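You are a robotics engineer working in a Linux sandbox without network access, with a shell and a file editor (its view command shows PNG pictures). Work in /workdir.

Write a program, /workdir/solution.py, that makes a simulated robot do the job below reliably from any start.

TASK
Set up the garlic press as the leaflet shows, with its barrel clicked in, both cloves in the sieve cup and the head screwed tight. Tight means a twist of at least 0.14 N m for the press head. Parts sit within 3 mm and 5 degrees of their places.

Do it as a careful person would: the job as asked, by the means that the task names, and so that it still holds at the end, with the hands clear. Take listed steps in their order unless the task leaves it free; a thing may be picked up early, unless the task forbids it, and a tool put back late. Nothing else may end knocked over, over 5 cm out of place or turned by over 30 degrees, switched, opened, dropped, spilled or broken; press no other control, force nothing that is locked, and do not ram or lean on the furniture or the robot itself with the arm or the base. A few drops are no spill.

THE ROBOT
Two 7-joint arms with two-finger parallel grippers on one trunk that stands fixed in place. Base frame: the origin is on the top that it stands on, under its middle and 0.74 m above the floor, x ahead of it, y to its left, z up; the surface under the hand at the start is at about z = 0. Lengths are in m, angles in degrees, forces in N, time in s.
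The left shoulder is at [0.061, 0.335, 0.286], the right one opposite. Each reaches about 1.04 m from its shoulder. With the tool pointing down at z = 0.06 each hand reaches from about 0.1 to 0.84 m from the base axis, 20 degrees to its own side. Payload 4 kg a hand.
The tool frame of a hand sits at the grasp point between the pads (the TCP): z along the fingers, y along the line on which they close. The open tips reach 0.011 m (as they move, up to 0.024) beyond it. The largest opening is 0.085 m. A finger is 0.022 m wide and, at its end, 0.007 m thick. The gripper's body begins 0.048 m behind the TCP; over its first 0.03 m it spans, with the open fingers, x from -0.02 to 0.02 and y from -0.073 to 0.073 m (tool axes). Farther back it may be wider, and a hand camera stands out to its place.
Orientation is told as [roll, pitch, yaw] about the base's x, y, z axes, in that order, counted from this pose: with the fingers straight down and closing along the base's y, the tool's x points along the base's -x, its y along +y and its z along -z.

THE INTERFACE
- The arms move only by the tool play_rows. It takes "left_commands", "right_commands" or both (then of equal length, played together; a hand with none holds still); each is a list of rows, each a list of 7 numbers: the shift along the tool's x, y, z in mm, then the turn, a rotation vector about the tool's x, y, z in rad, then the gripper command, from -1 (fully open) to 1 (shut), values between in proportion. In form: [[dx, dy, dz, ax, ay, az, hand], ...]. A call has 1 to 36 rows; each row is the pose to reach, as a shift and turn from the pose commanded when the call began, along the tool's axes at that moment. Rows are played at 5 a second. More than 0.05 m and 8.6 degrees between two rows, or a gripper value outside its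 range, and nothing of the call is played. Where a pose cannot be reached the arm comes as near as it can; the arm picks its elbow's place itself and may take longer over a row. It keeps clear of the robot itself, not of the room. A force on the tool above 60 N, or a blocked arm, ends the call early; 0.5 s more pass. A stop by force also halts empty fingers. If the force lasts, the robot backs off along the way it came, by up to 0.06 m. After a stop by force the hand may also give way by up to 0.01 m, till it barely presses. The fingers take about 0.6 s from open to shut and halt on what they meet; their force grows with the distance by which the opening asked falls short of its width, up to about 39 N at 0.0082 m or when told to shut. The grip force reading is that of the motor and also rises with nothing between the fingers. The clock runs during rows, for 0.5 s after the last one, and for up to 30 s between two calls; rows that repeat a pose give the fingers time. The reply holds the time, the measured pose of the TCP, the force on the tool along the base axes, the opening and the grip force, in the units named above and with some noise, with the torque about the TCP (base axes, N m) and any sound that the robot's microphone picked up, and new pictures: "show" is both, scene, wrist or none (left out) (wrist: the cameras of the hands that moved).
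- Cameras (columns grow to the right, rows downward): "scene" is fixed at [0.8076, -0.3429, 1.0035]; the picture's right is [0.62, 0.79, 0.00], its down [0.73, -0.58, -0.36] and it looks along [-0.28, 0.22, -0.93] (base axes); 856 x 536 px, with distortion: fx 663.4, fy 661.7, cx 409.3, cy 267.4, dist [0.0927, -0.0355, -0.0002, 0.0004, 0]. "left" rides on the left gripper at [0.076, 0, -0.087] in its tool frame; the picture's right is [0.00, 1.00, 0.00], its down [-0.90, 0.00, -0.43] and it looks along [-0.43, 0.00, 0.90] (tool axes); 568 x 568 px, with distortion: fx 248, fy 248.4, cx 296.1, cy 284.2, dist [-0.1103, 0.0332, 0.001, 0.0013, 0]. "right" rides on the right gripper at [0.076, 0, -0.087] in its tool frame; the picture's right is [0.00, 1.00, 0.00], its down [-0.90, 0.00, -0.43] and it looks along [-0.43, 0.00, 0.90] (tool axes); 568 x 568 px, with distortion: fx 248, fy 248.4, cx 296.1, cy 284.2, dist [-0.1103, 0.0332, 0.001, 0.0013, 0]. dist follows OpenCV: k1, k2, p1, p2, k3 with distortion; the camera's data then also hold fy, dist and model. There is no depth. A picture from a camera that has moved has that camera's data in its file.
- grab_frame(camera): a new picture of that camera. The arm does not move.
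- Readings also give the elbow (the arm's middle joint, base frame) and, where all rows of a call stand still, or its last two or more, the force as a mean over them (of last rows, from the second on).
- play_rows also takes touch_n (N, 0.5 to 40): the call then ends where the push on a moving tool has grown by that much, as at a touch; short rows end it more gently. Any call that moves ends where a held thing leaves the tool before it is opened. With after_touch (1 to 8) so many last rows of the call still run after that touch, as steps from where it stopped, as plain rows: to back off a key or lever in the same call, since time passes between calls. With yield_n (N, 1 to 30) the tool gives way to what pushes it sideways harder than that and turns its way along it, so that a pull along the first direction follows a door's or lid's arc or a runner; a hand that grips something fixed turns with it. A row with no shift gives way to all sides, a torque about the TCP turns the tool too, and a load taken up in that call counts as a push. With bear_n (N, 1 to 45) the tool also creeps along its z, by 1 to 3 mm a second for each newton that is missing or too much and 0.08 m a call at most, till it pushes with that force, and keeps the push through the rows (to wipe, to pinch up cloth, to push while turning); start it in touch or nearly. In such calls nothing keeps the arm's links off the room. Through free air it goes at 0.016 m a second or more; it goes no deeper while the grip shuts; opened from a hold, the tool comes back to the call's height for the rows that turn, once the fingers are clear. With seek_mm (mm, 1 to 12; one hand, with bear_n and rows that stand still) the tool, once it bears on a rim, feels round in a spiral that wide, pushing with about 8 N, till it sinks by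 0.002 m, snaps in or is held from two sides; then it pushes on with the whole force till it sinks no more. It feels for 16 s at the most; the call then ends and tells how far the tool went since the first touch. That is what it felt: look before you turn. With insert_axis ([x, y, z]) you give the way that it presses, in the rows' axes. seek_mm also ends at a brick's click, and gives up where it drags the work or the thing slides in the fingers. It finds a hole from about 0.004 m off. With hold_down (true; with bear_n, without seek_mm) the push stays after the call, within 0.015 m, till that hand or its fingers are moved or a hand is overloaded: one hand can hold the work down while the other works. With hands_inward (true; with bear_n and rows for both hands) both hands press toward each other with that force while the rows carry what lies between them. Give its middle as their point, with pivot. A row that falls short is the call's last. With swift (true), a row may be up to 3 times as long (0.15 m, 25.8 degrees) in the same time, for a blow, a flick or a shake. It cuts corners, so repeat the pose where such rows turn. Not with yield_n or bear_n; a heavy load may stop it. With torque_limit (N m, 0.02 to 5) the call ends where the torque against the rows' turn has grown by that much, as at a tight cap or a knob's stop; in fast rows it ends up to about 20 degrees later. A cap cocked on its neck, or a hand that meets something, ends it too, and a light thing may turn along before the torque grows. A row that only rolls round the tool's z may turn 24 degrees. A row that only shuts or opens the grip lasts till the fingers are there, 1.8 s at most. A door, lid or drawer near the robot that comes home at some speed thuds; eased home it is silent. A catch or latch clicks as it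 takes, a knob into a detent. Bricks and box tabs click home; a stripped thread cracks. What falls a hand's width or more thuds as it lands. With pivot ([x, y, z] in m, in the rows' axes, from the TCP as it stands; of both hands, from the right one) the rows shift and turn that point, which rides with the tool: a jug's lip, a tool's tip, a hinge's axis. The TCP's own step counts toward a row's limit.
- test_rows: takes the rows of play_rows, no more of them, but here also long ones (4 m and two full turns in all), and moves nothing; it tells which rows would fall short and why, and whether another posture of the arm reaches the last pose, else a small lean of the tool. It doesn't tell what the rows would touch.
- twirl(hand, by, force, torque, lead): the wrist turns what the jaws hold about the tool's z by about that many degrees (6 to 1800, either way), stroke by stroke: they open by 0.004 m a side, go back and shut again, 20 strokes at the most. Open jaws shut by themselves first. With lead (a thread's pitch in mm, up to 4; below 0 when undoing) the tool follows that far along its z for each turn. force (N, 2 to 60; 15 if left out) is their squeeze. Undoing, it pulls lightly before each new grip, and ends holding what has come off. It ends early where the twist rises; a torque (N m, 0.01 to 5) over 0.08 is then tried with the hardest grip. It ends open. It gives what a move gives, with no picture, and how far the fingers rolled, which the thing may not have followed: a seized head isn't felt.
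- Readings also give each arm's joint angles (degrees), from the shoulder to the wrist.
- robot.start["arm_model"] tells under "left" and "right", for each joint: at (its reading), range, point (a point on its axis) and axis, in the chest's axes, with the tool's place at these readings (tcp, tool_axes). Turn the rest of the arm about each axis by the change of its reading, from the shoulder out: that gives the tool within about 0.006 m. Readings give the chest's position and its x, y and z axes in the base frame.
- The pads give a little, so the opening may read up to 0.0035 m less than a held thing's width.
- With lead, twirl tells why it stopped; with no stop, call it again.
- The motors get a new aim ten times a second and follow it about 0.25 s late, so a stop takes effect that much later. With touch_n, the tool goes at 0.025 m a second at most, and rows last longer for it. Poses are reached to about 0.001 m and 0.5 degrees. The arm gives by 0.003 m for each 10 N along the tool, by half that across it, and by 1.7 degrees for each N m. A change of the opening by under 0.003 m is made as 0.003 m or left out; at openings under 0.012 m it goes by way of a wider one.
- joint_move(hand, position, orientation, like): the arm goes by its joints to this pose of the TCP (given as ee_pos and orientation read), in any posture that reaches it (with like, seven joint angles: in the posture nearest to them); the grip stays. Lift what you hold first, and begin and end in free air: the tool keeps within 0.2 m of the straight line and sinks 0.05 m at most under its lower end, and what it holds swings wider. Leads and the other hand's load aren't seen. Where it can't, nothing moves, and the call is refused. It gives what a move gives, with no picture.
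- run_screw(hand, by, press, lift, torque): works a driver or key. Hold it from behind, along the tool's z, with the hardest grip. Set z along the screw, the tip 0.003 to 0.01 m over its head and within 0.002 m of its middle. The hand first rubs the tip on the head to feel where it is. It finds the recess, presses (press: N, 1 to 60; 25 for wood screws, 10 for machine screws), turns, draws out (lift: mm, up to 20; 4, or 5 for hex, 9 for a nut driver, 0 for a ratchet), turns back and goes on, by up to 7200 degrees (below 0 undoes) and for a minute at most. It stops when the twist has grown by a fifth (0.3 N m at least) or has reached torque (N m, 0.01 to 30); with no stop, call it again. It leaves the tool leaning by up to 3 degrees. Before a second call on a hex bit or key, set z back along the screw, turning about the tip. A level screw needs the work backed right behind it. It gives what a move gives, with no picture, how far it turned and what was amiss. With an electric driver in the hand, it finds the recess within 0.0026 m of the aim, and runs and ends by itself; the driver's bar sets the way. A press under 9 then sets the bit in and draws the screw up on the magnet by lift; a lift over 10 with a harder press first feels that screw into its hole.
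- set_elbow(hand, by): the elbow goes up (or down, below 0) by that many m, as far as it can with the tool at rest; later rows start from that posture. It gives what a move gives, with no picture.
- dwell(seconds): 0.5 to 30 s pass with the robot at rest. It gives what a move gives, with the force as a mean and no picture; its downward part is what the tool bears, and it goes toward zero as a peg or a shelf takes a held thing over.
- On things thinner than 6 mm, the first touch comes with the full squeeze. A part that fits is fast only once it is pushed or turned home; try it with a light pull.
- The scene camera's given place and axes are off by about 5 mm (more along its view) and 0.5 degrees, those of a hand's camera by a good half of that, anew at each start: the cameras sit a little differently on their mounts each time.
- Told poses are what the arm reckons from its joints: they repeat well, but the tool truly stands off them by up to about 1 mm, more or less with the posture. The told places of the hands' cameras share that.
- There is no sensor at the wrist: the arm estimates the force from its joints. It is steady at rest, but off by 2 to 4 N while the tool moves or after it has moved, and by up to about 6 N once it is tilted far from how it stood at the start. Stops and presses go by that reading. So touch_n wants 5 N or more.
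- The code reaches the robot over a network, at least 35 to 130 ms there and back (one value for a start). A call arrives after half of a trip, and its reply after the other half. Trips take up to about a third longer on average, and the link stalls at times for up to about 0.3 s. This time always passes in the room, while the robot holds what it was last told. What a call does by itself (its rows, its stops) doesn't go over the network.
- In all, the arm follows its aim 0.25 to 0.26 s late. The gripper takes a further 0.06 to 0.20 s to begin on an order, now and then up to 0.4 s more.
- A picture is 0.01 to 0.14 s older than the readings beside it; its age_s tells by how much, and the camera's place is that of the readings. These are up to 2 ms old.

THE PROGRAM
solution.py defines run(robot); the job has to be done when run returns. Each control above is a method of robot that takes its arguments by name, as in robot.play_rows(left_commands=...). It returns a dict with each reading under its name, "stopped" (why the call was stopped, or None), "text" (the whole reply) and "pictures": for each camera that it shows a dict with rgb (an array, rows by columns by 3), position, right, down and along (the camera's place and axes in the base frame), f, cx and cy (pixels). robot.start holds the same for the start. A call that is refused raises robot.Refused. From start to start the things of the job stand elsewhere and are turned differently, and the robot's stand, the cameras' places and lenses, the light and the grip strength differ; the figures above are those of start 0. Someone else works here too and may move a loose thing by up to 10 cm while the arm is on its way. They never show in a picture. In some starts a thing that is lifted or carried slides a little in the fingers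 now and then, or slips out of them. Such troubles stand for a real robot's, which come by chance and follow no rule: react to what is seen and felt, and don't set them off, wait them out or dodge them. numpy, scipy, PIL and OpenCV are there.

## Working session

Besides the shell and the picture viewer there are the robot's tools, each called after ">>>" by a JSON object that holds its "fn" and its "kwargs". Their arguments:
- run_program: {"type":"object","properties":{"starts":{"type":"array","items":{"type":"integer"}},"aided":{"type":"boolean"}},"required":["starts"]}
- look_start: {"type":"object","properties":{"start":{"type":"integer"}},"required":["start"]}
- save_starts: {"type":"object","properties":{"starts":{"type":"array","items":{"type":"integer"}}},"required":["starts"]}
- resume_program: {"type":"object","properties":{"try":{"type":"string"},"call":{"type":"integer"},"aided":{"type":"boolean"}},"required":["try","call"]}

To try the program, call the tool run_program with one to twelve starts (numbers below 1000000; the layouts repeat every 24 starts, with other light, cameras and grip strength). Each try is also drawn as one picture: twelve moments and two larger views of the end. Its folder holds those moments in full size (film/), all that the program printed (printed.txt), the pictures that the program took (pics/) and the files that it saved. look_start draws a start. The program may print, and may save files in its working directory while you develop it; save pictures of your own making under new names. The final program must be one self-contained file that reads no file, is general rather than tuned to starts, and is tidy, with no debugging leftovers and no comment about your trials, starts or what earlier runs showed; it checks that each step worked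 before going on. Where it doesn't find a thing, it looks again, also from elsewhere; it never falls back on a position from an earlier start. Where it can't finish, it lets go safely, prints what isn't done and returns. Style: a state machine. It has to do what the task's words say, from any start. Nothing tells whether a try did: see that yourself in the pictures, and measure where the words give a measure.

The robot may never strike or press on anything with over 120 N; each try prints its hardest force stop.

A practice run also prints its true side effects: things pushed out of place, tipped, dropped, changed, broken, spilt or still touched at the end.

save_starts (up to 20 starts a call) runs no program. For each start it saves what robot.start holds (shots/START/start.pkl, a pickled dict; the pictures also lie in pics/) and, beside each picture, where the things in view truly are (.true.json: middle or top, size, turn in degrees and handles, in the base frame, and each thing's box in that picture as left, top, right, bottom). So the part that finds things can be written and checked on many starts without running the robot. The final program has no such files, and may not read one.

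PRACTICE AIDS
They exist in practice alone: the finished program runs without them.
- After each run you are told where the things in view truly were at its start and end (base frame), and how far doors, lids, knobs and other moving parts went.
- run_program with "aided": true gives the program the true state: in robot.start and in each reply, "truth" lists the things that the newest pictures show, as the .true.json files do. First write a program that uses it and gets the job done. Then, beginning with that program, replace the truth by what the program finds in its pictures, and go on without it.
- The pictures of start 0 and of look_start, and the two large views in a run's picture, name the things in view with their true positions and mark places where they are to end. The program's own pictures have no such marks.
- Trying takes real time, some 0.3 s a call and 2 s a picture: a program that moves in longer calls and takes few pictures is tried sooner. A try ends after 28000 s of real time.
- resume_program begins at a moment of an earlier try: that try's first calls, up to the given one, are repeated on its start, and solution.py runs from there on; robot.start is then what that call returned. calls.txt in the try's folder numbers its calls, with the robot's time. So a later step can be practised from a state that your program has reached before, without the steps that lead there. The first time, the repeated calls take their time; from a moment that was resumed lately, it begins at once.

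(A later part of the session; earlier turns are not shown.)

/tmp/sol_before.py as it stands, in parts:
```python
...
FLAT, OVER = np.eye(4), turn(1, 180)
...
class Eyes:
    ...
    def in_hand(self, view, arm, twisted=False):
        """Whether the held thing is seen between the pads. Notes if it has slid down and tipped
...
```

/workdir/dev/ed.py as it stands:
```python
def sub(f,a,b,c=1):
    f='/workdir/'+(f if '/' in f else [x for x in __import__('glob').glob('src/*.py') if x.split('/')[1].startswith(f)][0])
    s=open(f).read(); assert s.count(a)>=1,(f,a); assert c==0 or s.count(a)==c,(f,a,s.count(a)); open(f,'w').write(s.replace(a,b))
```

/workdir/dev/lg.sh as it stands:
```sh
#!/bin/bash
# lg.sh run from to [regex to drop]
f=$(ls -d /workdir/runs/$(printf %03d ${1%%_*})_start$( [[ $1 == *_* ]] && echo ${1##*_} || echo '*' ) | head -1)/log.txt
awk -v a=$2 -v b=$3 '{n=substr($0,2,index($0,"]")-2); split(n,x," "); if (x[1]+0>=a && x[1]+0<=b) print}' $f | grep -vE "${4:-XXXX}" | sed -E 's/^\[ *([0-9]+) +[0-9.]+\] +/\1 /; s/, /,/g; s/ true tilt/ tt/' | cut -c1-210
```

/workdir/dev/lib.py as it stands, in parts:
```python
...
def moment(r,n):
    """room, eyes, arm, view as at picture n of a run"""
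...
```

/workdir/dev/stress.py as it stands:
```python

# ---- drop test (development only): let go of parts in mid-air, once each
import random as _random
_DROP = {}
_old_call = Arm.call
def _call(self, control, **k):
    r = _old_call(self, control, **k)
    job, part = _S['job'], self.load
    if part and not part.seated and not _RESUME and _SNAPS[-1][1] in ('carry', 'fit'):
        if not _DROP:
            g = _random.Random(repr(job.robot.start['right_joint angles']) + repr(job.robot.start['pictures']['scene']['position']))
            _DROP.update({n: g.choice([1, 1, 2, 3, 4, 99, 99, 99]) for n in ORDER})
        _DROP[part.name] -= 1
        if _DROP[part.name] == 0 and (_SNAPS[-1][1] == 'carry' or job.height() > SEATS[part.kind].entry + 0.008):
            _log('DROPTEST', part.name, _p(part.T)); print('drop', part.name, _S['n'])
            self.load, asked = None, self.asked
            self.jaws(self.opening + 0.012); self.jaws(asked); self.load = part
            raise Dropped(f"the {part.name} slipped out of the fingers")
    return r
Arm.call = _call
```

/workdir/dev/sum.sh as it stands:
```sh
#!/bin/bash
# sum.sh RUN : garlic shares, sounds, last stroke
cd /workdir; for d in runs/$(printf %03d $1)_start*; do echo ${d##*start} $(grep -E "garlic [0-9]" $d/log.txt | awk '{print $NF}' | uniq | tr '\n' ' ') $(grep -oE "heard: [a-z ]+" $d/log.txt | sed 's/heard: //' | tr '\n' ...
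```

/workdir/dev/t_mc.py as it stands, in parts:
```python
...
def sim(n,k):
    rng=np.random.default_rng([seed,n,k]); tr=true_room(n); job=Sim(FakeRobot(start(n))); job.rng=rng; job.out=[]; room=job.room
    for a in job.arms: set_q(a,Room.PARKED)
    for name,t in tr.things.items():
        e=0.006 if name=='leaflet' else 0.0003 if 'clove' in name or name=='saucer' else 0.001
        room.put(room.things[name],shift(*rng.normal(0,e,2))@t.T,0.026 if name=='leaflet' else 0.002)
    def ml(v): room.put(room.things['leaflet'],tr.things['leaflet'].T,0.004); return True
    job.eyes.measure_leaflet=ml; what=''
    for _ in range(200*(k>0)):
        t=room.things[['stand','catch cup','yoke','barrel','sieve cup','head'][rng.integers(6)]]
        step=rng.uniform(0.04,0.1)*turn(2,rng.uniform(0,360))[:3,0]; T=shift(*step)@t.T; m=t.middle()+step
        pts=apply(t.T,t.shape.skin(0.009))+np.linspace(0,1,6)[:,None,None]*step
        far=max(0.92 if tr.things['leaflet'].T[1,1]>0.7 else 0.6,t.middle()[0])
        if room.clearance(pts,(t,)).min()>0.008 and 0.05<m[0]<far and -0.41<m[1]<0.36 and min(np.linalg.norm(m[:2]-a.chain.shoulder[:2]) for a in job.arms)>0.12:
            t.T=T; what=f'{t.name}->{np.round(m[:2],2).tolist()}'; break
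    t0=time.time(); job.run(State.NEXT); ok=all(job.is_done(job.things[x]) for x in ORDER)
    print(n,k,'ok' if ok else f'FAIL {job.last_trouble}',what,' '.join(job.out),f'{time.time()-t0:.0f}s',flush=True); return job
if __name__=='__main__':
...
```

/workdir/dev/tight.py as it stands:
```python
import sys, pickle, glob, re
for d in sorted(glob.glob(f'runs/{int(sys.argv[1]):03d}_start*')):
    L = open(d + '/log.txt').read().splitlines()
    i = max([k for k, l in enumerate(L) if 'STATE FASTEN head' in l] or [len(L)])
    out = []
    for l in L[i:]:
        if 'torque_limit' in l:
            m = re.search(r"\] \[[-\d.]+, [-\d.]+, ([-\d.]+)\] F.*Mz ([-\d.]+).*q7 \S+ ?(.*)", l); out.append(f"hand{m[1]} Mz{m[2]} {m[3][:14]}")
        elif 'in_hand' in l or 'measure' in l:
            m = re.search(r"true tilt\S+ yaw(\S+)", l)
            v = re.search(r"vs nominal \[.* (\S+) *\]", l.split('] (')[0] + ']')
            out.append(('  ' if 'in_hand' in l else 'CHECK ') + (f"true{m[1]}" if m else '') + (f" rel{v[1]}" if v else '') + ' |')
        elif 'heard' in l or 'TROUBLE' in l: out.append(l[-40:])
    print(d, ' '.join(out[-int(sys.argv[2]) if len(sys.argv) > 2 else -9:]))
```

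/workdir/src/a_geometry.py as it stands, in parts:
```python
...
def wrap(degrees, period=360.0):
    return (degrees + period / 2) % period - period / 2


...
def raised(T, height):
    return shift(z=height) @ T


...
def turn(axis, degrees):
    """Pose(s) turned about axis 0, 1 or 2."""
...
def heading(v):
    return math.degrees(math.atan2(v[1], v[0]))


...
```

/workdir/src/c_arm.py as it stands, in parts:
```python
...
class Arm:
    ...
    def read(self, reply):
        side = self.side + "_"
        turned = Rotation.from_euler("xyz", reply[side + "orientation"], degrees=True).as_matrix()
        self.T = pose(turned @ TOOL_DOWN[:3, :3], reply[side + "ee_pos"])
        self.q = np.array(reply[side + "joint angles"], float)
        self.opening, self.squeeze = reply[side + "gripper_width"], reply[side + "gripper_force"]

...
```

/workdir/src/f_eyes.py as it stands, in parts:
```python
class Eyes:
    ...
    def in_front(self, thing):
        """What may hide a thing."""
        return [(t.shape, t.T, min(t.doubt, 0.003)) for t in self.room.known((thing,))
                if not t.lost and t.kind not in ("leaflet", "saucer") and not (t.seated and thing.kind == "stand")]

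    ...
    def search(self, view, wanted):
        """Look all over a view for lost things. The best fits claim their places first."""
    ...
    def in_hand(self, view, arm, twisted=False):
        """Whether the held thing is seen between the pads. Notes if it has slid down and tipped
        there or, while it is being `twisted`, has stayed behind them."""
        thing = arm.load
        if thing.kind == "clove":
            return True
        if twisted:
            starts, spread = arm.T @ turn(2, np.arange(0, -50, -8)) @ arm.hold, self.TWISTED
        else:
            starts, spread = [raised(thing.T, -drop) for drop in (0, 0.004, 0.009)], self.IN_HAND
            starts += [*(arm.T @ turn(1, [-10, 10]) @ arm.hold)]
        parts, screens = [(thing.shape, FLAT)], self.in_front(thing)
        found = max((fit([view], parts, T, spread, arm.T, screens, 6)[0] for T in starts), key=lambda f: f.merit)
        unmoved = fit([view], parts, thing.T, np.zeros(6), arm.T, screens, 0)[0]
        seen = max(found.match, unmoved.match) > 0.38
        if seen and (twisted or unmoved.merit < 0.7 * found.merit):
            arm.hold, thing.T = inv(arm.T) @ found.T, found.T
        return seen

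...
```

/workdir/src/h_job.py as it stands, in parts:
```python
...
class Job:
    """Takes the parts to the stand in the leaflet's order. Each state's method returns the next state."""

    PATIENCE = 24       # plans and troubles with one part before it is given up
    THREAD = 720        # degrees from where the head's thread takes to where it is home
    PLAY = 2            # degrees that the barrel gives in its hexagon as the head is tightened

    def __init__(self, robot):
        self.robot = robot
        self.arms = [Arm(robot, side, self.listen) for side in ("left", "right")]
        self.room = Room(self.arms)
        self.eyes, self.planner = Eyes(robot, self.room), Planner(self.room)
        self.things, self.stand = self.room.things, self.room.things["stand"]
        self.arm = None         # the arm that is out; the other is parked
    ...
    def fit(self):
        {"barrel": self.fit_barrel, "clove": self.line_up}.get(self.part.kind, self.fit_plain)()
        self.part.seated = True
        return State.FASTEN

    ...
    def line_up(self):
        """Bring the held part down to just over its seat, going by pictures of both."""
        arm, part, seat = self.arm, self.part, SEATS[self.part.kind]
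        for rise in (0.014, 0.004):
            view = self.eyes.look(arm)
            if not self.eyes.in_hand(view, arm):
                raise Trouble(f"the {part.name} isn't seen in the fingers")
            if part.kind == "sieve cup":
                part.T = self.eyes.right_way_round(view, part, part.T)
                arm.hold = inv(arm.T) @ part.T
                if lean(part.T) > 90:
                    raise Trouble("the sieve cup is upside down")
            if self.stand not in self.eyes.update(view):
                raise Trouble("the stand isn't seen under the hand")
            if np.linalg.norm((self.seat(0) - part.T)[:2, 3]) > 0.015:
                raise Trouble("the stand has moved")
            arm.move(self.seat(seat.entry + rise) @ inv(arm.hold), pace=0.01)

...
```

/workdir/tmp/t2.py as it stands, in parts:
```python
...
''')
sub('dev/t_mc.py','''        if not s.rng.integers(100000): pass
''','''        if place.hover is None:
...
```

```bash
cd /workdir && grep -n "TWISTED =\|IN_HAND =" src/f_eyes.py; cat > dev/t_twist.py <<'EOF'
import sys,re
from lib import *
for d in sorted(glob.glob('/workdir/runs/0*')):
    k=int(d.split('/')[-1][:3])
    if k not in (42,43,45,46,47,48,55,56,58,59,78): continue
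    log=open(d+'/log.txt').read().splitlines()
    i=[n for n,l in enumerate(log) if 'STATE FIT head' in l]
    if not i or 'measure head' not in ''.join(log[-12:]): continue
    tail=log[i[-1]:]; j=[n for n,l in enumerate(tail) if 'STATE FASTEN' in l][0]
    pics=[int(l[1:4]) for l in tail[:j] if 'in_hand' in l]
    out=[]
    for n in pics[-2:]:
        room,eyes,arm,v=moment(d,n); h=arm.load; h.T=arm.T@arm.hold
        if n!=pics[-2]: pass
        parts,screens=[(h.shape,FLAT)],eyes.in_front(h)
        f=max((fit([v],parts,raised(arm.T@turn(2,a)@arm.hold,-dz),eyes.TWISTED,arm.T,screens,6)[0] for a in(-6,0,6) for dz in (0,0.004)),key=lambda f:f.merit)
        out.append(f'{wrap(heading(f.T[:3,0])-heading(h.T[:3,0])):5.1f}(m{f.match:.2f})')
    sy=heading(room.things['stand'].T[:3,0])
    last=[l for l in tail if 'in_hand' in l][-1]; y=float(re.search(r'yaw(-?[\d.]+)',last).group(1))
    m=float(re.findall(r'yaw(-?[\d.]+)',[l for l in tail if 'measure head' in l][-1])[0])
    print(d[-12:],*out,f'final {wrap(y+m-sy,180):5.1f}',flush=True)
EOF
timeout 550 dev/py dev/t_twist.py
```

```text
7:    IN_HAND = np.array([0.002, 0, 0.003, 0, 0.04, 0])
8:    TWISTED = np.array([0.001, 0.001, 0.001, 0, 0, 0.2])
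042_start100   0.6(m0.79)  -0.5(m0.78) final   0.5
042_start101   0.4(m0.83)   0.2(m0.82) final  -4.1
042_start102  -0.3(m0.86)  -0.2(m0.81) final  -0.3
042_start103   4.9(m0.61)   2.2(m0.68) final   0.2
043_start104  -1.5(m0.80)  -1.5(m0.80) final  -1.2
043_start105  -2.7(m0.72)  -2.8(m0.69) final  -4.1
043_start106  -0.3(m0.80)  -0.4(m0.76) final  -1.9
045_start108  -0.1(m0.85)   0.5(m0.80) final  -2.0
045_start109   0.4(m0.82)   0.3(m0.77) final  -4.6
045_start110   0.2(m0.83)   0.3(m0.84) final   0.5
045_start111  -0.1(m0.83)  -0.3(m0.76) final  -3.3
046_start112  -0.7(m0.88)  -0.8(m0.82) final  -0.7
046_start113   0.1(m0.87)   0.1(m0.83) final  -3.3
046_start114  -0.1(m0.80)  -0.4(m0.74) final  -0.3
046_start115   0.0(m0.85)  -0.4(m0.84) final  -0.7
047_start116  -0.1(m0.82)  -0.4(m0.80) final  -0.7
047_start117   0.1(m0.84)  -0.0(m0.80) final  -2.2
047_start118   0.3(m0.88)   0.4(m0.79) final  -0.0
047_start119   0.2(m0.80)   0.1(m0.78) final  -2.7
048_start120   0.3(m0.83)   0.3(m0.80) final   2.3
048_start121  -0.3(m0.89)  -0.6(m0.85) final   1.7
048_start123  -0.0(m0.90)  -0.4(m0.88) final  -0.4
055_start132  -0.1(m0.85)  -0.3(m0.83) final  -0.4
055_start133   0.2(m0.87)  -0.6(m0.83) final  -1.8
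055_start134  -0.4(m0.84)  -0.1(m0.86) final  -1.4
055_start135  -0.6(m0.87)  -0.6(m0.85) final   0.1
056_start136  -0.4(m0.82)  -0.3(m0.79) final   0.2
056_start137   0.8(m0.78)  -0.3(m0.80) final  -2.7
056_start139  -0.1(m0.87)   0.0(m0.82) final  -1.1
058_start140  -1.0(m0.76)  -1.1(m0.77) final   0.7
058_start141  -1.0(m0.81)  -1.3(m0.77) final  -2.3
058_start142   0.2(m0.84)  -0.1(m0.82) final   1.0
058_start143  -1.5(m0.82)  -1.5(m0.78) final  -2.7
059_start145   0.0(m0.82)  -0.0(m0.80) final   2.4
059_start146   0.1(m0.85)  -0.1(m0.82) final   0.2
059_start147   0.1(m0.87)  -0.3(m0.83) final  -2.5
078_start157   0.0(m0.85)  -0.2(m0.80) final  -1.8
078_start158  -8.6(m0.61)  -8.8(m0.64) final  -6.0
078_start159  -0.4(m0.82)  -0.4(m0.79) final   0.2
078_start160  -1.2(m0.79)  -1.2(m0.78) final  -1.7
```

```bash
cd /workdir && python - <<'EOF'
import sys; sys.path.insert(0,'dev')
from ed import sub
sub('h','''            if part.kind == "sieve cup":
                part.T = self.eyes.right_way_round''','''            if part.kind == "head":
                self.eyes.in_hand(view, arm, twisted=True)
            if part.kind == "sieve cup":
                part.T = self.eyes.right_way_round''')
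sub('h','PLAY = 2 ','PLAY = 3 ')
sub('f','''there or, while it is being `twisted`, has stayed behind them."""''','''there or, if it may be `twisted`, has turned between them."""''')
sub('f','np.arange(0, -50, -8)','np.arange(8, -50, -8)')
sub('dev/t_mc.py',"f'FAIL {job.last_trouble}'","'FAIL'")
EOF
python dev/build.py
```

```text
2431 lines
```

>>> {"fn": "run_program", "kwargs": {"starts": [161,162,163,164]}}

```text
start 161: the program ran to its end; ended at 475 s after 252 calls; force stops 0; side effects: none; picture: runs/080_start161/film.png
truly, at the start (base frame, m): press stand middle [0.521, -0.037, 0.044], turned 6.0 degrees; steel catch cup middle [0.394, -0.17, 0.016], turned 122.0 degrees; press yoke middle [0.76, -0.328, 0.005], turned 179.0 degrees; steel sieve cup middle [0.833, -0.014, 0.022], turned 94.0 degrees; plump garlic clove middle [0.322, -0.057, 0.011], turned -4.0 degrees; plump garlic clove middle [0.36, -0.055, 0.011], turned 12.0 degrees; brass barrel middle [0.568, -0.231, 0.029], turned 123.0 degrees; press head middle [0.697, -0.13, 0.027], turned 70.0 degrees; leaflet middle [0.442, 0.173, 0.133], turned -2.0 degrees; white saucer middle [0.343, -0.057, 0.008], turned 3.0 degrees
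truly, at the end (base frame, m): press stand middle [0.521, -0.037, 0.044], turned 6.0 degrees; steel catch cup middle [0.521, -0.037, 0.031], turned 129.0 degrees; press yoke middle [0.521, -0.037, 0.075], turned -174.0 degrees; steel sieve cup middle [0.521, -0.037, 0.083], turned 123.0 degrees; plump garlic clove middle [0.519, -0.032, 0.07], turned -40.0 degrees; plump garlic clove middle [0.524, -0.046, 0.07], turned -48.0 degrees; brass barrel middle [0.521, -0.037, 0.087], turned -176.0 degrees; press head middle [0.521, -0.037, 0.14], turned 5.0 degrees
The garlic press is set up.
calls 252 robot 475s cpu 128s wall 718s

start 162: the program ran to its end; ended at 547 s after 283 calls; force stops 0; side effects: none; picture: runs/080_start162/film.png
truly, at the start (base frame, m): press stand middle [0.599, -0.177, 0.044], turned 6.0 degrees; steel catch cup middle [0.492, -0.058, 0.016], turned -139.0 degrees; press yoke middle [0.662, 0.01, 0.005], turned 168.0 degrees; steel sieve cup middle [0.873, -0.221, 0.022], turned 61.0 degrees; plump garlic clove middle [0.305, -0.218, 0.011], turned -46.0 degrees; plump garlic clove middle [0.335, -0.241, 0.011], turned -30.0 degrees; brass barrel middle [0.496, 0.032, 0.029], turned -19.0 degrees; press head middle [0.781, -0.315, 0.027], turned 75.0 degrees; leaflet middle [0.569, 0.215, 0.133], turned -5.0 degrees; white saucer middle [0.321, -0.231, 0.008], turned -38.0 degrees
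truly, at the end (base frame, m): press stand middle [0.599, -0.177, 0.044], turned 6.0 degrees; steel catch cup middle [0.6, -0.177, 0.031], turned -98.0 degrees; press yoke middle [0.6, -0.177, 0.075], turned -174.0 degrees; plump garlic clove middle [0.595, -0.171, 0.07], turned -38.0 degrees; plump garlic clove middle [0.607, -0.183, 0.071], turned 147.0 degrees; brass barrel middle [0.6, -0.177, 0.087], turned 4.0 degrees; press head middle [0.6, -0.177, 0.14], turned -173.0 degrees
Setback: the yoke or a neighbour has moved.
Setback: the head has moved.
The garlic press is set up.
calls 283 robot 547s cpu 147s wall 793s

start 163: the program ran to its end; ended at 582 s after 285 calls; force stops 0; side effects: none; picture: runs/080_start163/film.png
truly, at the start (base frame, m): press stand middle [0.621, -0.218, 0.044], turned -165.0 degrees; steel catch cup middle [0.228, 0.011, 0.016], turned -71.0 degrees; press yoke middle [0.929, -0.102, 0.005], turned 162.0 degrees; steel sieve cup middle [0.683, -0.031, 0.022], turned 35.0 degrees; plump garlic clove middle [0.363, -0.203, 0.011], turned -22.0 degrees; plump garlic clove middle [0.399, -0.214, 0.011], turned -6.0 degrees; brass barrel middle [0.401, -0.079, 0.029], turned -131.0 degrees; press head middle [0.777, -0.128, 0.027], turned -30.0 degrees; leaflet middle [0.625, 0.206, 0.133], turned -10.0 degrees; white saucer middle [0.382, -0.209, 0.008], turned -15.0 degrees
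truly, at the end (base frame, m): press stand middle [0.621, -0.218, 0.044], turned -165.0 degrees; press yoke middle [0.621, -0.218, 0.075], turned -166.0 degrees; steel sieve cup middle [0.621, -0.217, 0.083], turned 18.0 degrees; brass barrel middle [0.621, -0.218, 0.087], turned -108.0 degrees; press head middle [0.621, -0.218, 0.14], turned -164.0 degrees
The garlic press is set up.
calls 285 robot 582s cpu 132s wall 788s

start 164: the program ran to its end; ended at 498 s after 260 calls; force stops 0; side effects: none; picture: runs/080_start164/film.png
truly, at the start (base frame, m): press stand middle [0.581, -0.199, 0.044], turned -85.0 degrees; steel catch cup middle [0.259, -0.044, 0.016], turned 0.0 degrees; press yoke middle [0.768, -0.155, 0.005], turned 98.0 degrees; steel sieve cup middle [0.808, -0.302, 0.022], turned 9.0 degrees; plump garlic clove middle [0.345, -0.21, 0.011], turned -38.0 degrees; plump garlic clove middle [0.377, -0.23, 0.011], turned -22.0 degrees; brass barrel middle [0.532, 0.039, 0.029], turned 72.0 degrees; press head middle [0.858, -0.012, 0.027], turned 161.0 degrees; white saucer middle [0.362, -0.221, 0.008], turned -31.0 degrees; leaflet middle [0.58, 0.198, 0.133], turned -1.0 degrees
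truly, at the end (base frame, m): press stand middle [0.581, -0.199, 0.044], turned -85.0 degrees; steel catch cup middle [0.581, -0.199, 0.031], turned -24.0 degrees; press yoke middle [0.581, -0.199, 0.075], turned 95.0 degrees; steel sieve cup middle [0.581, -0.199, 0.083], turned 26.0 degrees; plump garlic clove middle [0.582, -0.206, 0.071], turned -50.0 degrees; plump garlic clove middle [0.574, -0.193, 0.07], turned 144.0 degrees; brass barrel middle [0.581, -0.199, 0.087], turned 93.0 degrees; press head middle [0.581, -0.199, 0.14], turned 94.0 degrees
The garlic press is set up.
calls 260 robot 498s cpu 112s wall 719s
```

>>> {"fn": "run_program", "kwargs": {"starts": [165,166,167,168]}}

```text
start 165: the program ran to its end; ended at 459 s after 256 calls; force stops 0; side effects: none; picture: runs/081_start165/film.png
truly, at the start (base frame, m): press stand middle [0.528, -0.009, 0.044], turned -166.0 degrees; steel catch cup middle [0.472, -0.313, 0.016], turned -166.0 degrees; press yoke middle [0.549, -0.159, 0.005], turned -172.0 degrees; steel sieve cup middle [0.768, -0.116, 0.022], turned -177.0 degrees; plump garlic clove middle [0.25, -0.144, 0.011], turned -5.0 degrees; plump garlic clove middle [0.287, -0.143, 0.011], turned 11.0 degrees; brass barrel middle [0.759, -0.244, 0.029], turned -30.0 degrees; press head middle [0.922, 0.004, 0.027], turned 103.0 degrees; leaflet middle [0.629, 0.202, 0.133], turned 6.0 degrees; white saucer middle [0.27, -0.144, 0.008], turned 2.0 degrees
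truly, at the end (base frame, m): press stand middle [0.528, -0.009, 0.044], turned -166.0 degrees; steel catch cup middle [0.528, -0.009, 0.031], turned -92.0 degrees; press yoke middle [0.528, -0.009, 0.075], turned -167.0 degrees; steel sieve cup middle [0.529, -0.009, 0.083], turned -169.0 degrees; plump garlic clove middle [0.538, -0.006, 0.077], turned -96.0 degrees; plump garlic clove middle [0.521, -0.012, 0.07], turned -176.0 degrees; brass barrel middle [0.528, -0.009, 0.087], turned 11.0 degrees; press head middle [0.528, -0.009, 0.14], turned 13.0 degrees
Setback: the barrel has popped out of its catch.
The garlic press is set up.
calls 256 robot 459s cpu 107s wall 655s

start 166: the program ran to its end; ended at 510 s after 260 calls; force stops 0; side effects: none; picture: runs/081_start166/film.png
truly, at the start (base frame, m): press stand middle [0.259, 0.055, 0.044], turned 81.0 degrees; steel catch cup middle [0.198, 0.24, 0.016], turned 87.0 degrees; press yoke middle [0.344, -0.212, 0.005], turned -73.0 degrees; steel sieve cup middle [0.232, -0.096, 0.022], turned 54.0 degrees; plump garlic clove middle [0.257, 0.422, 0.011], turned -70.0 degrees; plump garlic clove middle [0.274, 0.388, 0.011], turned -54.0 degrees; brass barrel middle [0.085, -0.149, 0.029], turned 159.0 degrees; press head middle [0.126, -0.006, 0.027], turned -40.0 degrees; leaflet middle [0.567, 0.181, 0.133], turned -72.0 degrees; white saucer middle [0.266, 0.404, 0.008], turned -63.0 degrees
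truly, at the end (base frame, m): press stand middle [0.259, 0.055, 0.044], turned 81.0 degrees; press yoke middle [0.259, 0.055, 0.075], turned 81.0 degrees; brass barrel middle [0.259, 0.055, 0.087], turned -161.0 degrees; press head middle [0.259, 0.055, 0.14], turned 82.0 degrees
The garlic press is set up.
calls 260 robot 510s cpu 124s wall 677s

start 167: the program ran to its end; ended at 486 s after 251 calls; force stops 0; side effects: none; picture: runs/081_start167/film.png
truly, at the start (base frame, m): press stand middle [0.457, -0.178, 0.044], turned -123.0 degrees; steel catch cup middle [0.649, -0.107, 0.016], turned -137.0 degrees; press yoke middle [0.679, 0.012, 0.005], turned -4.0 degrees; steel sieve cup middle [0.591, -0.265, 0.022], turned -100.0 degrees; plump garlic clove middle [0.233, -0.071, 0.011], turned 29.0 degrees; plump garlic clove middle [0.264, -0.049, 0.011], turned 45.0 degrees; brass barrel middle [0.442, 0.01, 0.029], turned -71.0 degrees; press head middle [0.894, -0.242, 0.027], turned -159.0 degrees; leaflet middle [0.606, 0.21, 0.133], turned 2.0 degrees; white saucer middle [0.25, -0.06, 0.008], turned 36.0 degrees
truly, at the end (base frame, m): press stand middle [0.457, -0.178, 0.044], turned -123.0 degrees; steel catch cup middle [0.457, -0.178, 0.031], turned -110.0 degrees; press yoke middle [0.457, -0.178, 0.075], turned 57.0 degrees; steel sieve cup middle [0.456, -0.178, 0.083], turned -82.0 degrees; plump garlic clove middle [0.466, -0.18, 0.072], turned 172.0 degrees; plump garlic clove middle [0.448, -0.175, 0.071], turned 151.0 degrees; brass barrel middle [0.457, -0.178, 0.087], turned -125.0 degrees; press head middle [0.457, -0.178, 0.14], turned 59.0 degrees
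The garlic press is set up.
calls 251 robot 486s cpu 116s wall 664s

start 168: the program ran to its end; ended at 509 s after 258 calls; force stops 0; side effects: none; picture: runs/081_start168/film.png
truly, at the start (base frame, m): press stand middle [0.451, -0.071, 0.044], turned 97.0 degrees; steel catch cup middle [0.504, -0.262, 0.016], turned 45.0 degrees; press yoke middle [0.651, -0.006, 0.005], turned -174.0 degrees; steel sieve cup middle [0.756, -0.192, 0.022], turned -34.0 degrees; plump garlic clove middle [0.254, -0.199, 0.011], turned -12.0 degrees; plump garlic clove middle [0.291, -0.202, 0.011], turned 4.0 degrees; brass barrel middle [0.673, -0.189, 0.029], turned 108.0 degrees; press head middle [0.858, -0.09, 0.027], turned -58.0 degrees; leaflet middle [0.494, 0.175, 0.133], turned 0.0 degrees; white saucer middle [0.274, -0.201, 0.008], turned -5.0 degrees
truly, at the end (base frame, m): press stand middle [0.451, -0.07, 0.044], turned 97.0 degrees; steel catch cup middle [0.451, -0.071, 0.031], turned 82.0 degrees; press yoke middle [0.451, -0.07, 0.075], turned -83.0 degrees; steel sieve cup middle [0.45, -0.07, 0.083], turned -13.0 degrees; plump garlic clove middle [0.446, -0.062, 0.07], turned -60.0 degrees; plump garlic clove middle [0.454, -0.079, 0.07], turned 63.0 degrees; brass barrel middle [0.451, -0.07, 0.087], turned 95.0 degrees; press head middle [0.451, -0.07, 0.14], turned -81.0 degrees
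The garlic press is set up.
calls 258 robot 509s cpu 126s wall 679s
```

```bash
cd /workdir; dev/sum.sh 80 | cut -c1-220; dev/sum.sh 81 | cut -c1-220
```

```text
161 0.213 0.467 snap hand170.6 Mz0.41 rel164.4 | CHECK |
162 0.245 0.474 snap hand173.3 Mz0.64 rel-13.2 | CHECK |
163 0.182 0.284 snap hand-175.7 Mz0.46 rel-11.8 | CHECK |
164 0.24 0.496 snap hand83.6 Mz0.57 rel-10.7 | CHECK |
165 0.195 0.481 snap pop snap hand172.3 Mz0.71 rel158.4 | CHECK |
166 0.175 0.48 snap hand67.6 Mz0.5 rel-14.7 | CHECK |
167 0.245 0.515 snap hand-136.3 Mz0.21 rel163.1 | CHECK |
168 0.211 0.548 snap hand83.4 Mz0.49 rel163.3 | CHECK |
```

>>> {"fn": "run_program", "kwargs": {"starts": [169,170,171,172]}}

```text
start 169: the program ran to its end; ended at 591 s after 279 calls; force stops 0; side effects: none; picture: runs/082_start169/film.png
truly, at the start (base frame, m): press stand middle [0.452, -0.216, 0.044], turned -95.0 degrees; steel catch cup middle [0.501, -0.063, 0.016], turned 105.0 degrees; press yoke middle [0.706, -0.064, 0.005], turned 47.0 degrees; steel sieve cup middle [0.85, -0.231, 0.022], turned -141.0 degrees; plump garlic clove middle [0.252, -0.045, 0.011], turned 6.0 degrees; plump garlic clove middle [0.289, -0.036, 0.011], turned 22.0 degrees; brass barrel middle [0.72, -0.248, 0.029], turned -80.0 degrees; press head middle [0.598, -0.246, 0.027], turned 102.0 degrees; leaflet middle [0.571, 0.219, 0.133], turned 5.0 degrees; white saucer middle [0.272, -0.041, 0.008], turned 13.0 degrees
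truly, at the end (base frame, m): press stand middle [0.452, -0.216, 0.044], turned -95.0 degrees; press yoke middle [0.452, -0.216, 0.075], turned 85.0 degrees; brass barrel middle [0.452, -0.216, 0.087], turned -97.0 degrees; press head middle [0.452, -0.216, 0.14], turned -92.0 degrees
Setback: the head slipped out of the fingers.
The garlic press is set up.
calls 279 robot 591s cpu 161s wall 761s

start 170: the program ran to its end; ended at 748 s after 334 calls; force stops 0; side effects: none; picture: runs/082_start170/film.png
truly, at the start (base frame, m): press stand middle [0.195, -0.042, 0.044], turned 104.0 degrees; steel catch cup middle [0.265, 0.144, 0.016], turned -180.0 degrees; press yoke middle [0.33, -0.304, 0.005], turned -22.0 degrees; steel sieve cup middle [0.104, -0.245, 0.022], turned -38.0 degrees; plump garlic clove middle [0.184, 0.279, 0.011], turned -96.0 degrees; plump garlic clove middle [0.184, 0.241, 0.011], turned -80.0 degrees; brass barrel middle [0.022, -0.16, 0.029], turned 32.0 degrees; press head middle [0.153, -0.449, 0.027], turned -164.0 degrees; leaflet middle [0.514, 0.024, 0.133], turned -77.0 degrees; white saucer middle [0.183, 0.258, 0.008], turned -89.0 degrees
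truly, at the end (base frame, m): press stand middle [0.195, -0.042, 0.044], turned 104.0 degrees; press yoke middle [0.195, -0.042, 0.075], turned -76.0 degrees; brass barrel middle [0.195, -0.042, 0.087], turned 102.0 degrees; press head middle [0.195, -0.042, 0.14], turned 106.0 degrees
Setback: there is no clove between the fingers.
Setback: the second clove isn't where it was seen.
The garlic press is set up.
calls 334 robot 748s cpu 231s wall 944s

start 171: the program ran to its end; ended at 546 s after 295 calls; force stops 0; side effects: none; picture: runs/082_start171/film.png
truly, at the start (base frame, m): press stand middle [0.561, -0.182, 0.044], turned 172.0 degrees; steel catch cup middle [0.384, -0.188, 0.016], turned -116.0 degrees; press yoke middle [0.668, -0.037, 0.005], turned -21.0 degrees; steel sieve cup middle [0.847, -0.01, 0.022], turned -66.0 degrees; plump garlic clove middle [0.293, -0.041, 0.011], turned -12.0 degrees; plump garlic clove middle [0.331, -0.044, 0.011], turned 4.0 degrees; brass barrel middle [0.731, -0.271, 0.029], turned -75.0 degrees; press head middle [0.906, -0.284, 0.027], turned -57.0 degrees; leaflet middle [0.505, 0.168, 0.133], turned 3.0 degrees; white saucer middle [0.314, -0.043, 0.008], turned -4.0 degrees
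truly, at the end (base frame, m): press stand middle [0.561, -0.182, 0.044], turned 172.0 degrees; steel catch cup middle [0.561, -0.182, 0.031], turned -109.0 degrees; press yoke middle [0.561, -0.182, 0.075], turned -8.0 degrees; steel sieve cup middle [0.561, -0.182, 0.083], turned -48.0 degrees; plump garlic clove middle [0.553, -0.183, 0.07], turned -157.0 degrees; plump garlic clove middle [0.566, -0.185, 0.07], turned -33.0 degrees; brass barrel middle [0.561, -0.182, 0.087], turned -130.0 degrees; press head middle [0.561, -0.182, 0.14], turned 174.0 degrees
The garlic press is set up.
calls 295 robot 546s cpu 135s wall 725s

start 172: the program ran to its end; ended at 581 s after 300 calls; force stops 0; side effects: none; picture: runs/082_start172/film.png
truly, at the start (base frame, m): press stand middle [0.228, 0.007, 0.044], turned -78.0 degrees; steel catch cup middle [0.086, 0.089, 0.016], turned -58.0 degrees; press yoke middle [0.316, -0.211, 0.005], turned -95.0 degrees; steel sieve cup middle [0.354, 0.034, 0.022], turned -128.0 degrees; plump garlic clove middle [0.237, 0.326, 0.011], turned -110.0 degrees; plump garlic clove middle [0.229, 0.289, 0.011], turned -94.0 degrees; brass barrel middle [0.115, -0.216, 0.029], turned -25.0 degrees; press head middle [0.153, -0.405, 0.027], turned -14.0 degrees; leaflet middle [0.57, 0.041, 0.133], turned -102.0 degrees; white saucer middle [0.232, 0.306, 0.008], turned -102.0 degrees
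truly, at the end (base frame, m): press stand middle [0.228, 0.007, 0.044], turned -78.0 degrees; press yoke middle [0.228, 0.007, 0.075], turned -78.0 degrees; brass barrel middle [0.228, 0.007, 0.087], turned -80.0 degrees; press head middle [0.228, 0.007, 0.14], turned -76.0 degrees
Setback: the catch cup or a neighbour has moved.
The garlic press is set up.
calls 300 robot 581s cpu 157s wall 758s
```

>>> {"fn": "run_program", "kwargs": {"starts": [173,174,175,176]}}

```text
start 173: the program ran to its end; ended at 668 s after 308 calls; force stops 0; side effects: none; picture: runs/083_start173/film.png
truly, at the start (base frame, m): press stand middle [0.222, 0.026, 0.044], turned 177.0 degrees; steel catch cup middle [0.152, 0.143, 0.016], turned 122.0 degrees; press yoke middle [0.249, -0.129, 0.005], turned -77.0 degrees; steel sieve cup middle [0.292, -0.324, 0.022], turned 117.0 degrees; plump garlic clove middle [0.191, 0.289, 0.011], turned -82.0 degrees; plump garlic clove middle [0.201, 0.252, 0.011], turned -66.0 degrees; brass barrel middle [0.133, -0.093, 0.029], turned 110.0 degrees; press head middle [0.223, -0.43, 0.027], turned -99.0 degrees; leaflet middle [0.494, -0.088, 0.133], turned -98.0 degrees; white saucer middle [0.196, 0.269, 0.008], turned -75.0 degrees
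truly, at the end (base frame, m): press stand middle [0.222, 0.026, 0.044], turned 177.0 degrees; steel catch cup middle [0.222, 0.026, 0.031], turned 76.0 degrees; press yoke middle [0.221, 0.026, 0.075], turned 177.0 degrees; steel sieve cup middle [0.222, 0.026, 0.083], turned 127.0 degrees; plump garlic clove middle [0.216, 0.016, 0.073], turned -94.0 degrees; brass barrel middle [0.221, 0.026, 0.087], turned 55.0 degrees; press head middle [0.221, 0.026, 0.14], turned 0.0 degrees
Setback: no free way for the left arm.
Setback: the first clove isn't where it was seen.
Setback: the head slipped out of the fingers.
The garlic press is set up.
calls 308 robot 668s cpu 194s wall 856s

start 174: the program ran to its end; ended at 705 s after 353 calls; force stops 0; side effects: none; picture: runs/083_start174/film.png
truly, at the start (base frame, m): press stand middle [0.484, -0.093, 0.044], turned 178.0 degrees; steel catch cup middle [0.258, -0.028, 0.016], turned 120.0 degrees; press yoke middle [0.884, -0.081, 0.005], turned 64.0 degrees; steel sieve cup middle [0.673, -0.269, 0.022], turned -6.0 degrees; plump garlic clove middle [0.227, -0.172, 0.011], turned 9.0 degrees; plump garlic clove middle [0.263, -0.161, 0.011], turned 25.0 degrees; brass barrel middle [0.542, -0.299, 0.029], turned -41.0 degrees; press head middle [0.708, -0.141, 0.027], turned 122.0 degrees; leaflet middle [0.472, 0.19, 0.133], turned -12.0 degrees; white saucer middle [0.247, -0.166, 0.008], turned 17.0 degrees
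truly, at the end (base frame, m): press stand middle [0.484, -0.093, 0.044], turned 178.0 degrees; steel catch cup middle [0.484, -0.093, 0.031], turned 133.0 degrees; press yoke middle [0.484, -0.093, 0.075], turned 178.0 degrees; brass barrel middle [0.484, -0.093, 0.087], turned -64.0 degrees; press head middle [0.484, -0.093, 0.14], turned -1.0 degrees
Setback: the yoke slipped out of the fingers.
Setback: the yoke slipped out of the fingers.
Setback: the yoke slipped out of the fingers.
Setback: the barrel slipped out of the fingers.
The garlic press is set up.
calls 353 robot 705s cpu 179s wall 875s

start 175: the program ran to its end; ended at 496 s after 262 calls; force stops 0; side effects: none; picture: runs/083_start175/film.png
truly, at the start (base frame, m): press stand middle [0.219, 0.022, 0.044], turned 13.0 degrees; steel catch cup middle [0.364, 0.113, 0.016], turned -87.0 degrees; press yoke middle [0.472, -0.241, 0.005], turned -80.0 degrees; steel sieve cup middle [0.143, -0.265, 0.022], turned -84.0 degrees; plump garlic clove middle [0.217, 0.242, 0.011], turned -113.0 degrees; plump garlic clove middle [0.206, 0.206, 0.011], turned -97.0 degrees; brass barrel middle [0.088, -0.108, 0.029], turned 113.0 degrees; press head middle [0.234, -0.136, 0.027], turned 107.0 degrees; leaflet middle [0.553, 0.112, 0.133], turned -99.0 degrees; white saucer middle [0.211, 0.222, 0.008], turned -106.0 degrees
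truly, at the end (base frame, m): press stand middle [0.219, 0.022, 0.044], turned 13.0 degrees; steel catch cup middle [0.219, 0.022, 0.031], turned -120.0 degrees; press yoke middle [0.219, 0.022, 0.075], turned -168.0 degrees; brass barrel middle [0.219, 0.022, 0.087], turned -170.0 degrees; press head middle [0.219, 0.022, 0.14], turned 12.0 degrees
The garlic press is set up.
calls 262 robot 496s cpu 122s wall 662s

start 176: the program ran to its end; ended at 493 s after 247 calls; force stops 0; side effects: none; picture: runs/083_start176/film.png
truly, at the start (base frame, m): press stand middle [0.508, -0.172, 0.044], turned 104.0 degrees; steel catch cup middle [0.672, -0.221, 0.016], turned 162.0 degrees; press yoke middle [0.705, -0.061, 0.005], turned 124.0 degrees; steel sieve cup middle [0.915, -0.207, 0.022], turned 34.0 degrees; plump garlic clove middle [0.297, -0.164, 0.011], turned 15.0 degrees; plump garlic clove middle [0.332, -0.15, 0.011], turned 31.0 degrees; brass barrel middle [0.541, -0.024, 0.029], turned 166.0 degrees; press head middle [0.704, -0.319, 0.027], turned -81.0 degrees; leaflet middle [0.45, 0.197, 0.133], turned -8.0 degrees; white saucer middle [0.316, -0.157, 0.008], turned 22.0 degrees
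truly, at the end (base frame, m): press stand middle [0.508, -0.172, 0.044], turned 104.0 degrees; steel catch cup middle [0.508, -0.172, 0.031], turned 145.0 degrees; press yoke middle [0.508, -0.172, 0.075], turned 104.0 degrees; steel sieve cup middle [0.508, -0.173, 0.083], turned 78.0 degrees; plump garlic clove middle [0.503, -0.171, 0.07], turned 5.0 degrees; plump garlic clove middle [0.518, -0.174, 0.071], turned 39.0 degrees; brass barrel middle [0.508, -0.172, 0.087], turned 102.0 degrees; press head middle [0.508, -0.172, 0.14], turned 107.0 degrees
The garlic press is set up.
calls 247 robot 493s cpu 112s wall 638s
```

```bash
cd /workdir; dev/sum.sh 82 | cut -c1-200; dev/sum.sh 83 | cut -c1-200; grep -n TROUBLE runs/082_start170/log.txt runs/083_start173/log.txt | cut -c1-170; dev/lg.sh 81_167 236 246 'pic ' | sed -E 's/vs nominal \[[^]]*\]//' | cut -c1-190
```

```text
169 0.276 0.522 snap hand72.3 Mz0.36 rel163.1 | CHECK |
170 0.203 0.485 snap hand86.8 Mz0.4 rel-20.2 | CHECK |
171 0.219 0.464 snap hand159.2 Mz0.43 rel-15.2 | CHECK |
172 0.236 0.502 snap hand86.7 Mz0.52 rel-18.9 | CHECK |
173 0.235 0.357 snap hand165.4 Mz0.19 rel164.6 | CHECK |
174 0.251 0.523 snap hand164.3 Mz0.39 rel-17.3 | CHECK |
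175 0.207 0.407 snap hand-8.8 Mz0.81 rel-22.7 | CHECK |
176 0.212 0.458 snap hand91.5 Mz0.64 rel-16.3 | CHECK |
runs/082_start170/log.txt:375:[176  377.7] TROUBLE grasp Trouble('there is no clove between the fingers')
runs/082_start170/log.txt:387:[182  386.8] TROUBLE inspect Trouble("the second clove isn't where it was seen")
runs/083_start173/log.txt:274:[136  266.8] TROUBLE inspect Trouble('no free way for the left arm')
runs/083_start173/log.txt:331:[166  330.8] TROUBLE inspect Trouble("the first clove isn't where it was seen")
runs/083_start173/log.txt:490:[247  525.0] TROUBLE carry Dropped('the head slipped out of the fingers')
236 in_hand True m0.79 s0.71 M3.2 m0.78 s0.71 M3.1  (456.7,-178.0,104.6) lean0.0 yaw72.9 
237 play_ r 3  [456.9,-177.7,130.3] [0.1,-0.3,72.3] F [-1.9,0.0,-0.9] Mz -0.02 w 0.0848 0.0 q7 -116.3 
238 play_ r 2  [456.2,-178.4,144.6] [0.0,-0.3,71.8] F [-1.1,-0.2,-0.9] Mz -0.05 w 0.0848 0.1 q7 -117.3 
239 play_ r 24  [456.0,-178.1,144.8] [-0.2,-0.6,-108.5] F [-1.9,1.2,-0.9] Mz 0.0 w 0.0848 0.1 q7 34.8 
240 play_ r 2 {'touch_n': 9} [456.7,-177.9,129.9] [-0.1,-0.1,-107.0] F [-1.5,1.1,0.1] Mz 0.05 w 0.0848 0.0 q7 35.6 
241 play_ r 3  [456.4,-177.8,130.2] [-0.1,-0.1,-107.0] F [-1.7,1.2,0.3] Mz 0.04 w 0.0536 44.7 q7 35.6 
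242 play_ r 7 {'bear_n': 8,'torque_limit': 1.3} [456.8,-177.7,129.9] [0.1,-0.1,-120.8] F [-2.3,-0.2,7.8] Mz 0.47 w 0.054 44.3 q7 24.2 
243 in_hand True m0.83 s0.70 M3.4 m0.83 s0.71 M3.4  (456.8,-177.8,104.8) lean0.2 yaw58.5 
244 play_ r 7 {'bear_n': 8,'torque_limit': 1.3} [457.4,-177.0,128.2] [-0.1,0.3,-136.3] F [-0.7,0.3,6.5] Mz 0.21 w 0.0536 44.7 q7 11.8 
245 in_hand True m0.80 s0.68 M3.1 m0.32 s0.70 M0.4  (456.8,-177.9,104.0) lean0.4 yaw60.7 
245 STATE RELEASE head
246 play_ r 3  [457.4,-177.0,128.2] [-0.1,0.3,-136.2] F [-1.2,0.3,-0.5] Mz -0.06 w 0.0699 0.0 q7 11.9 
```

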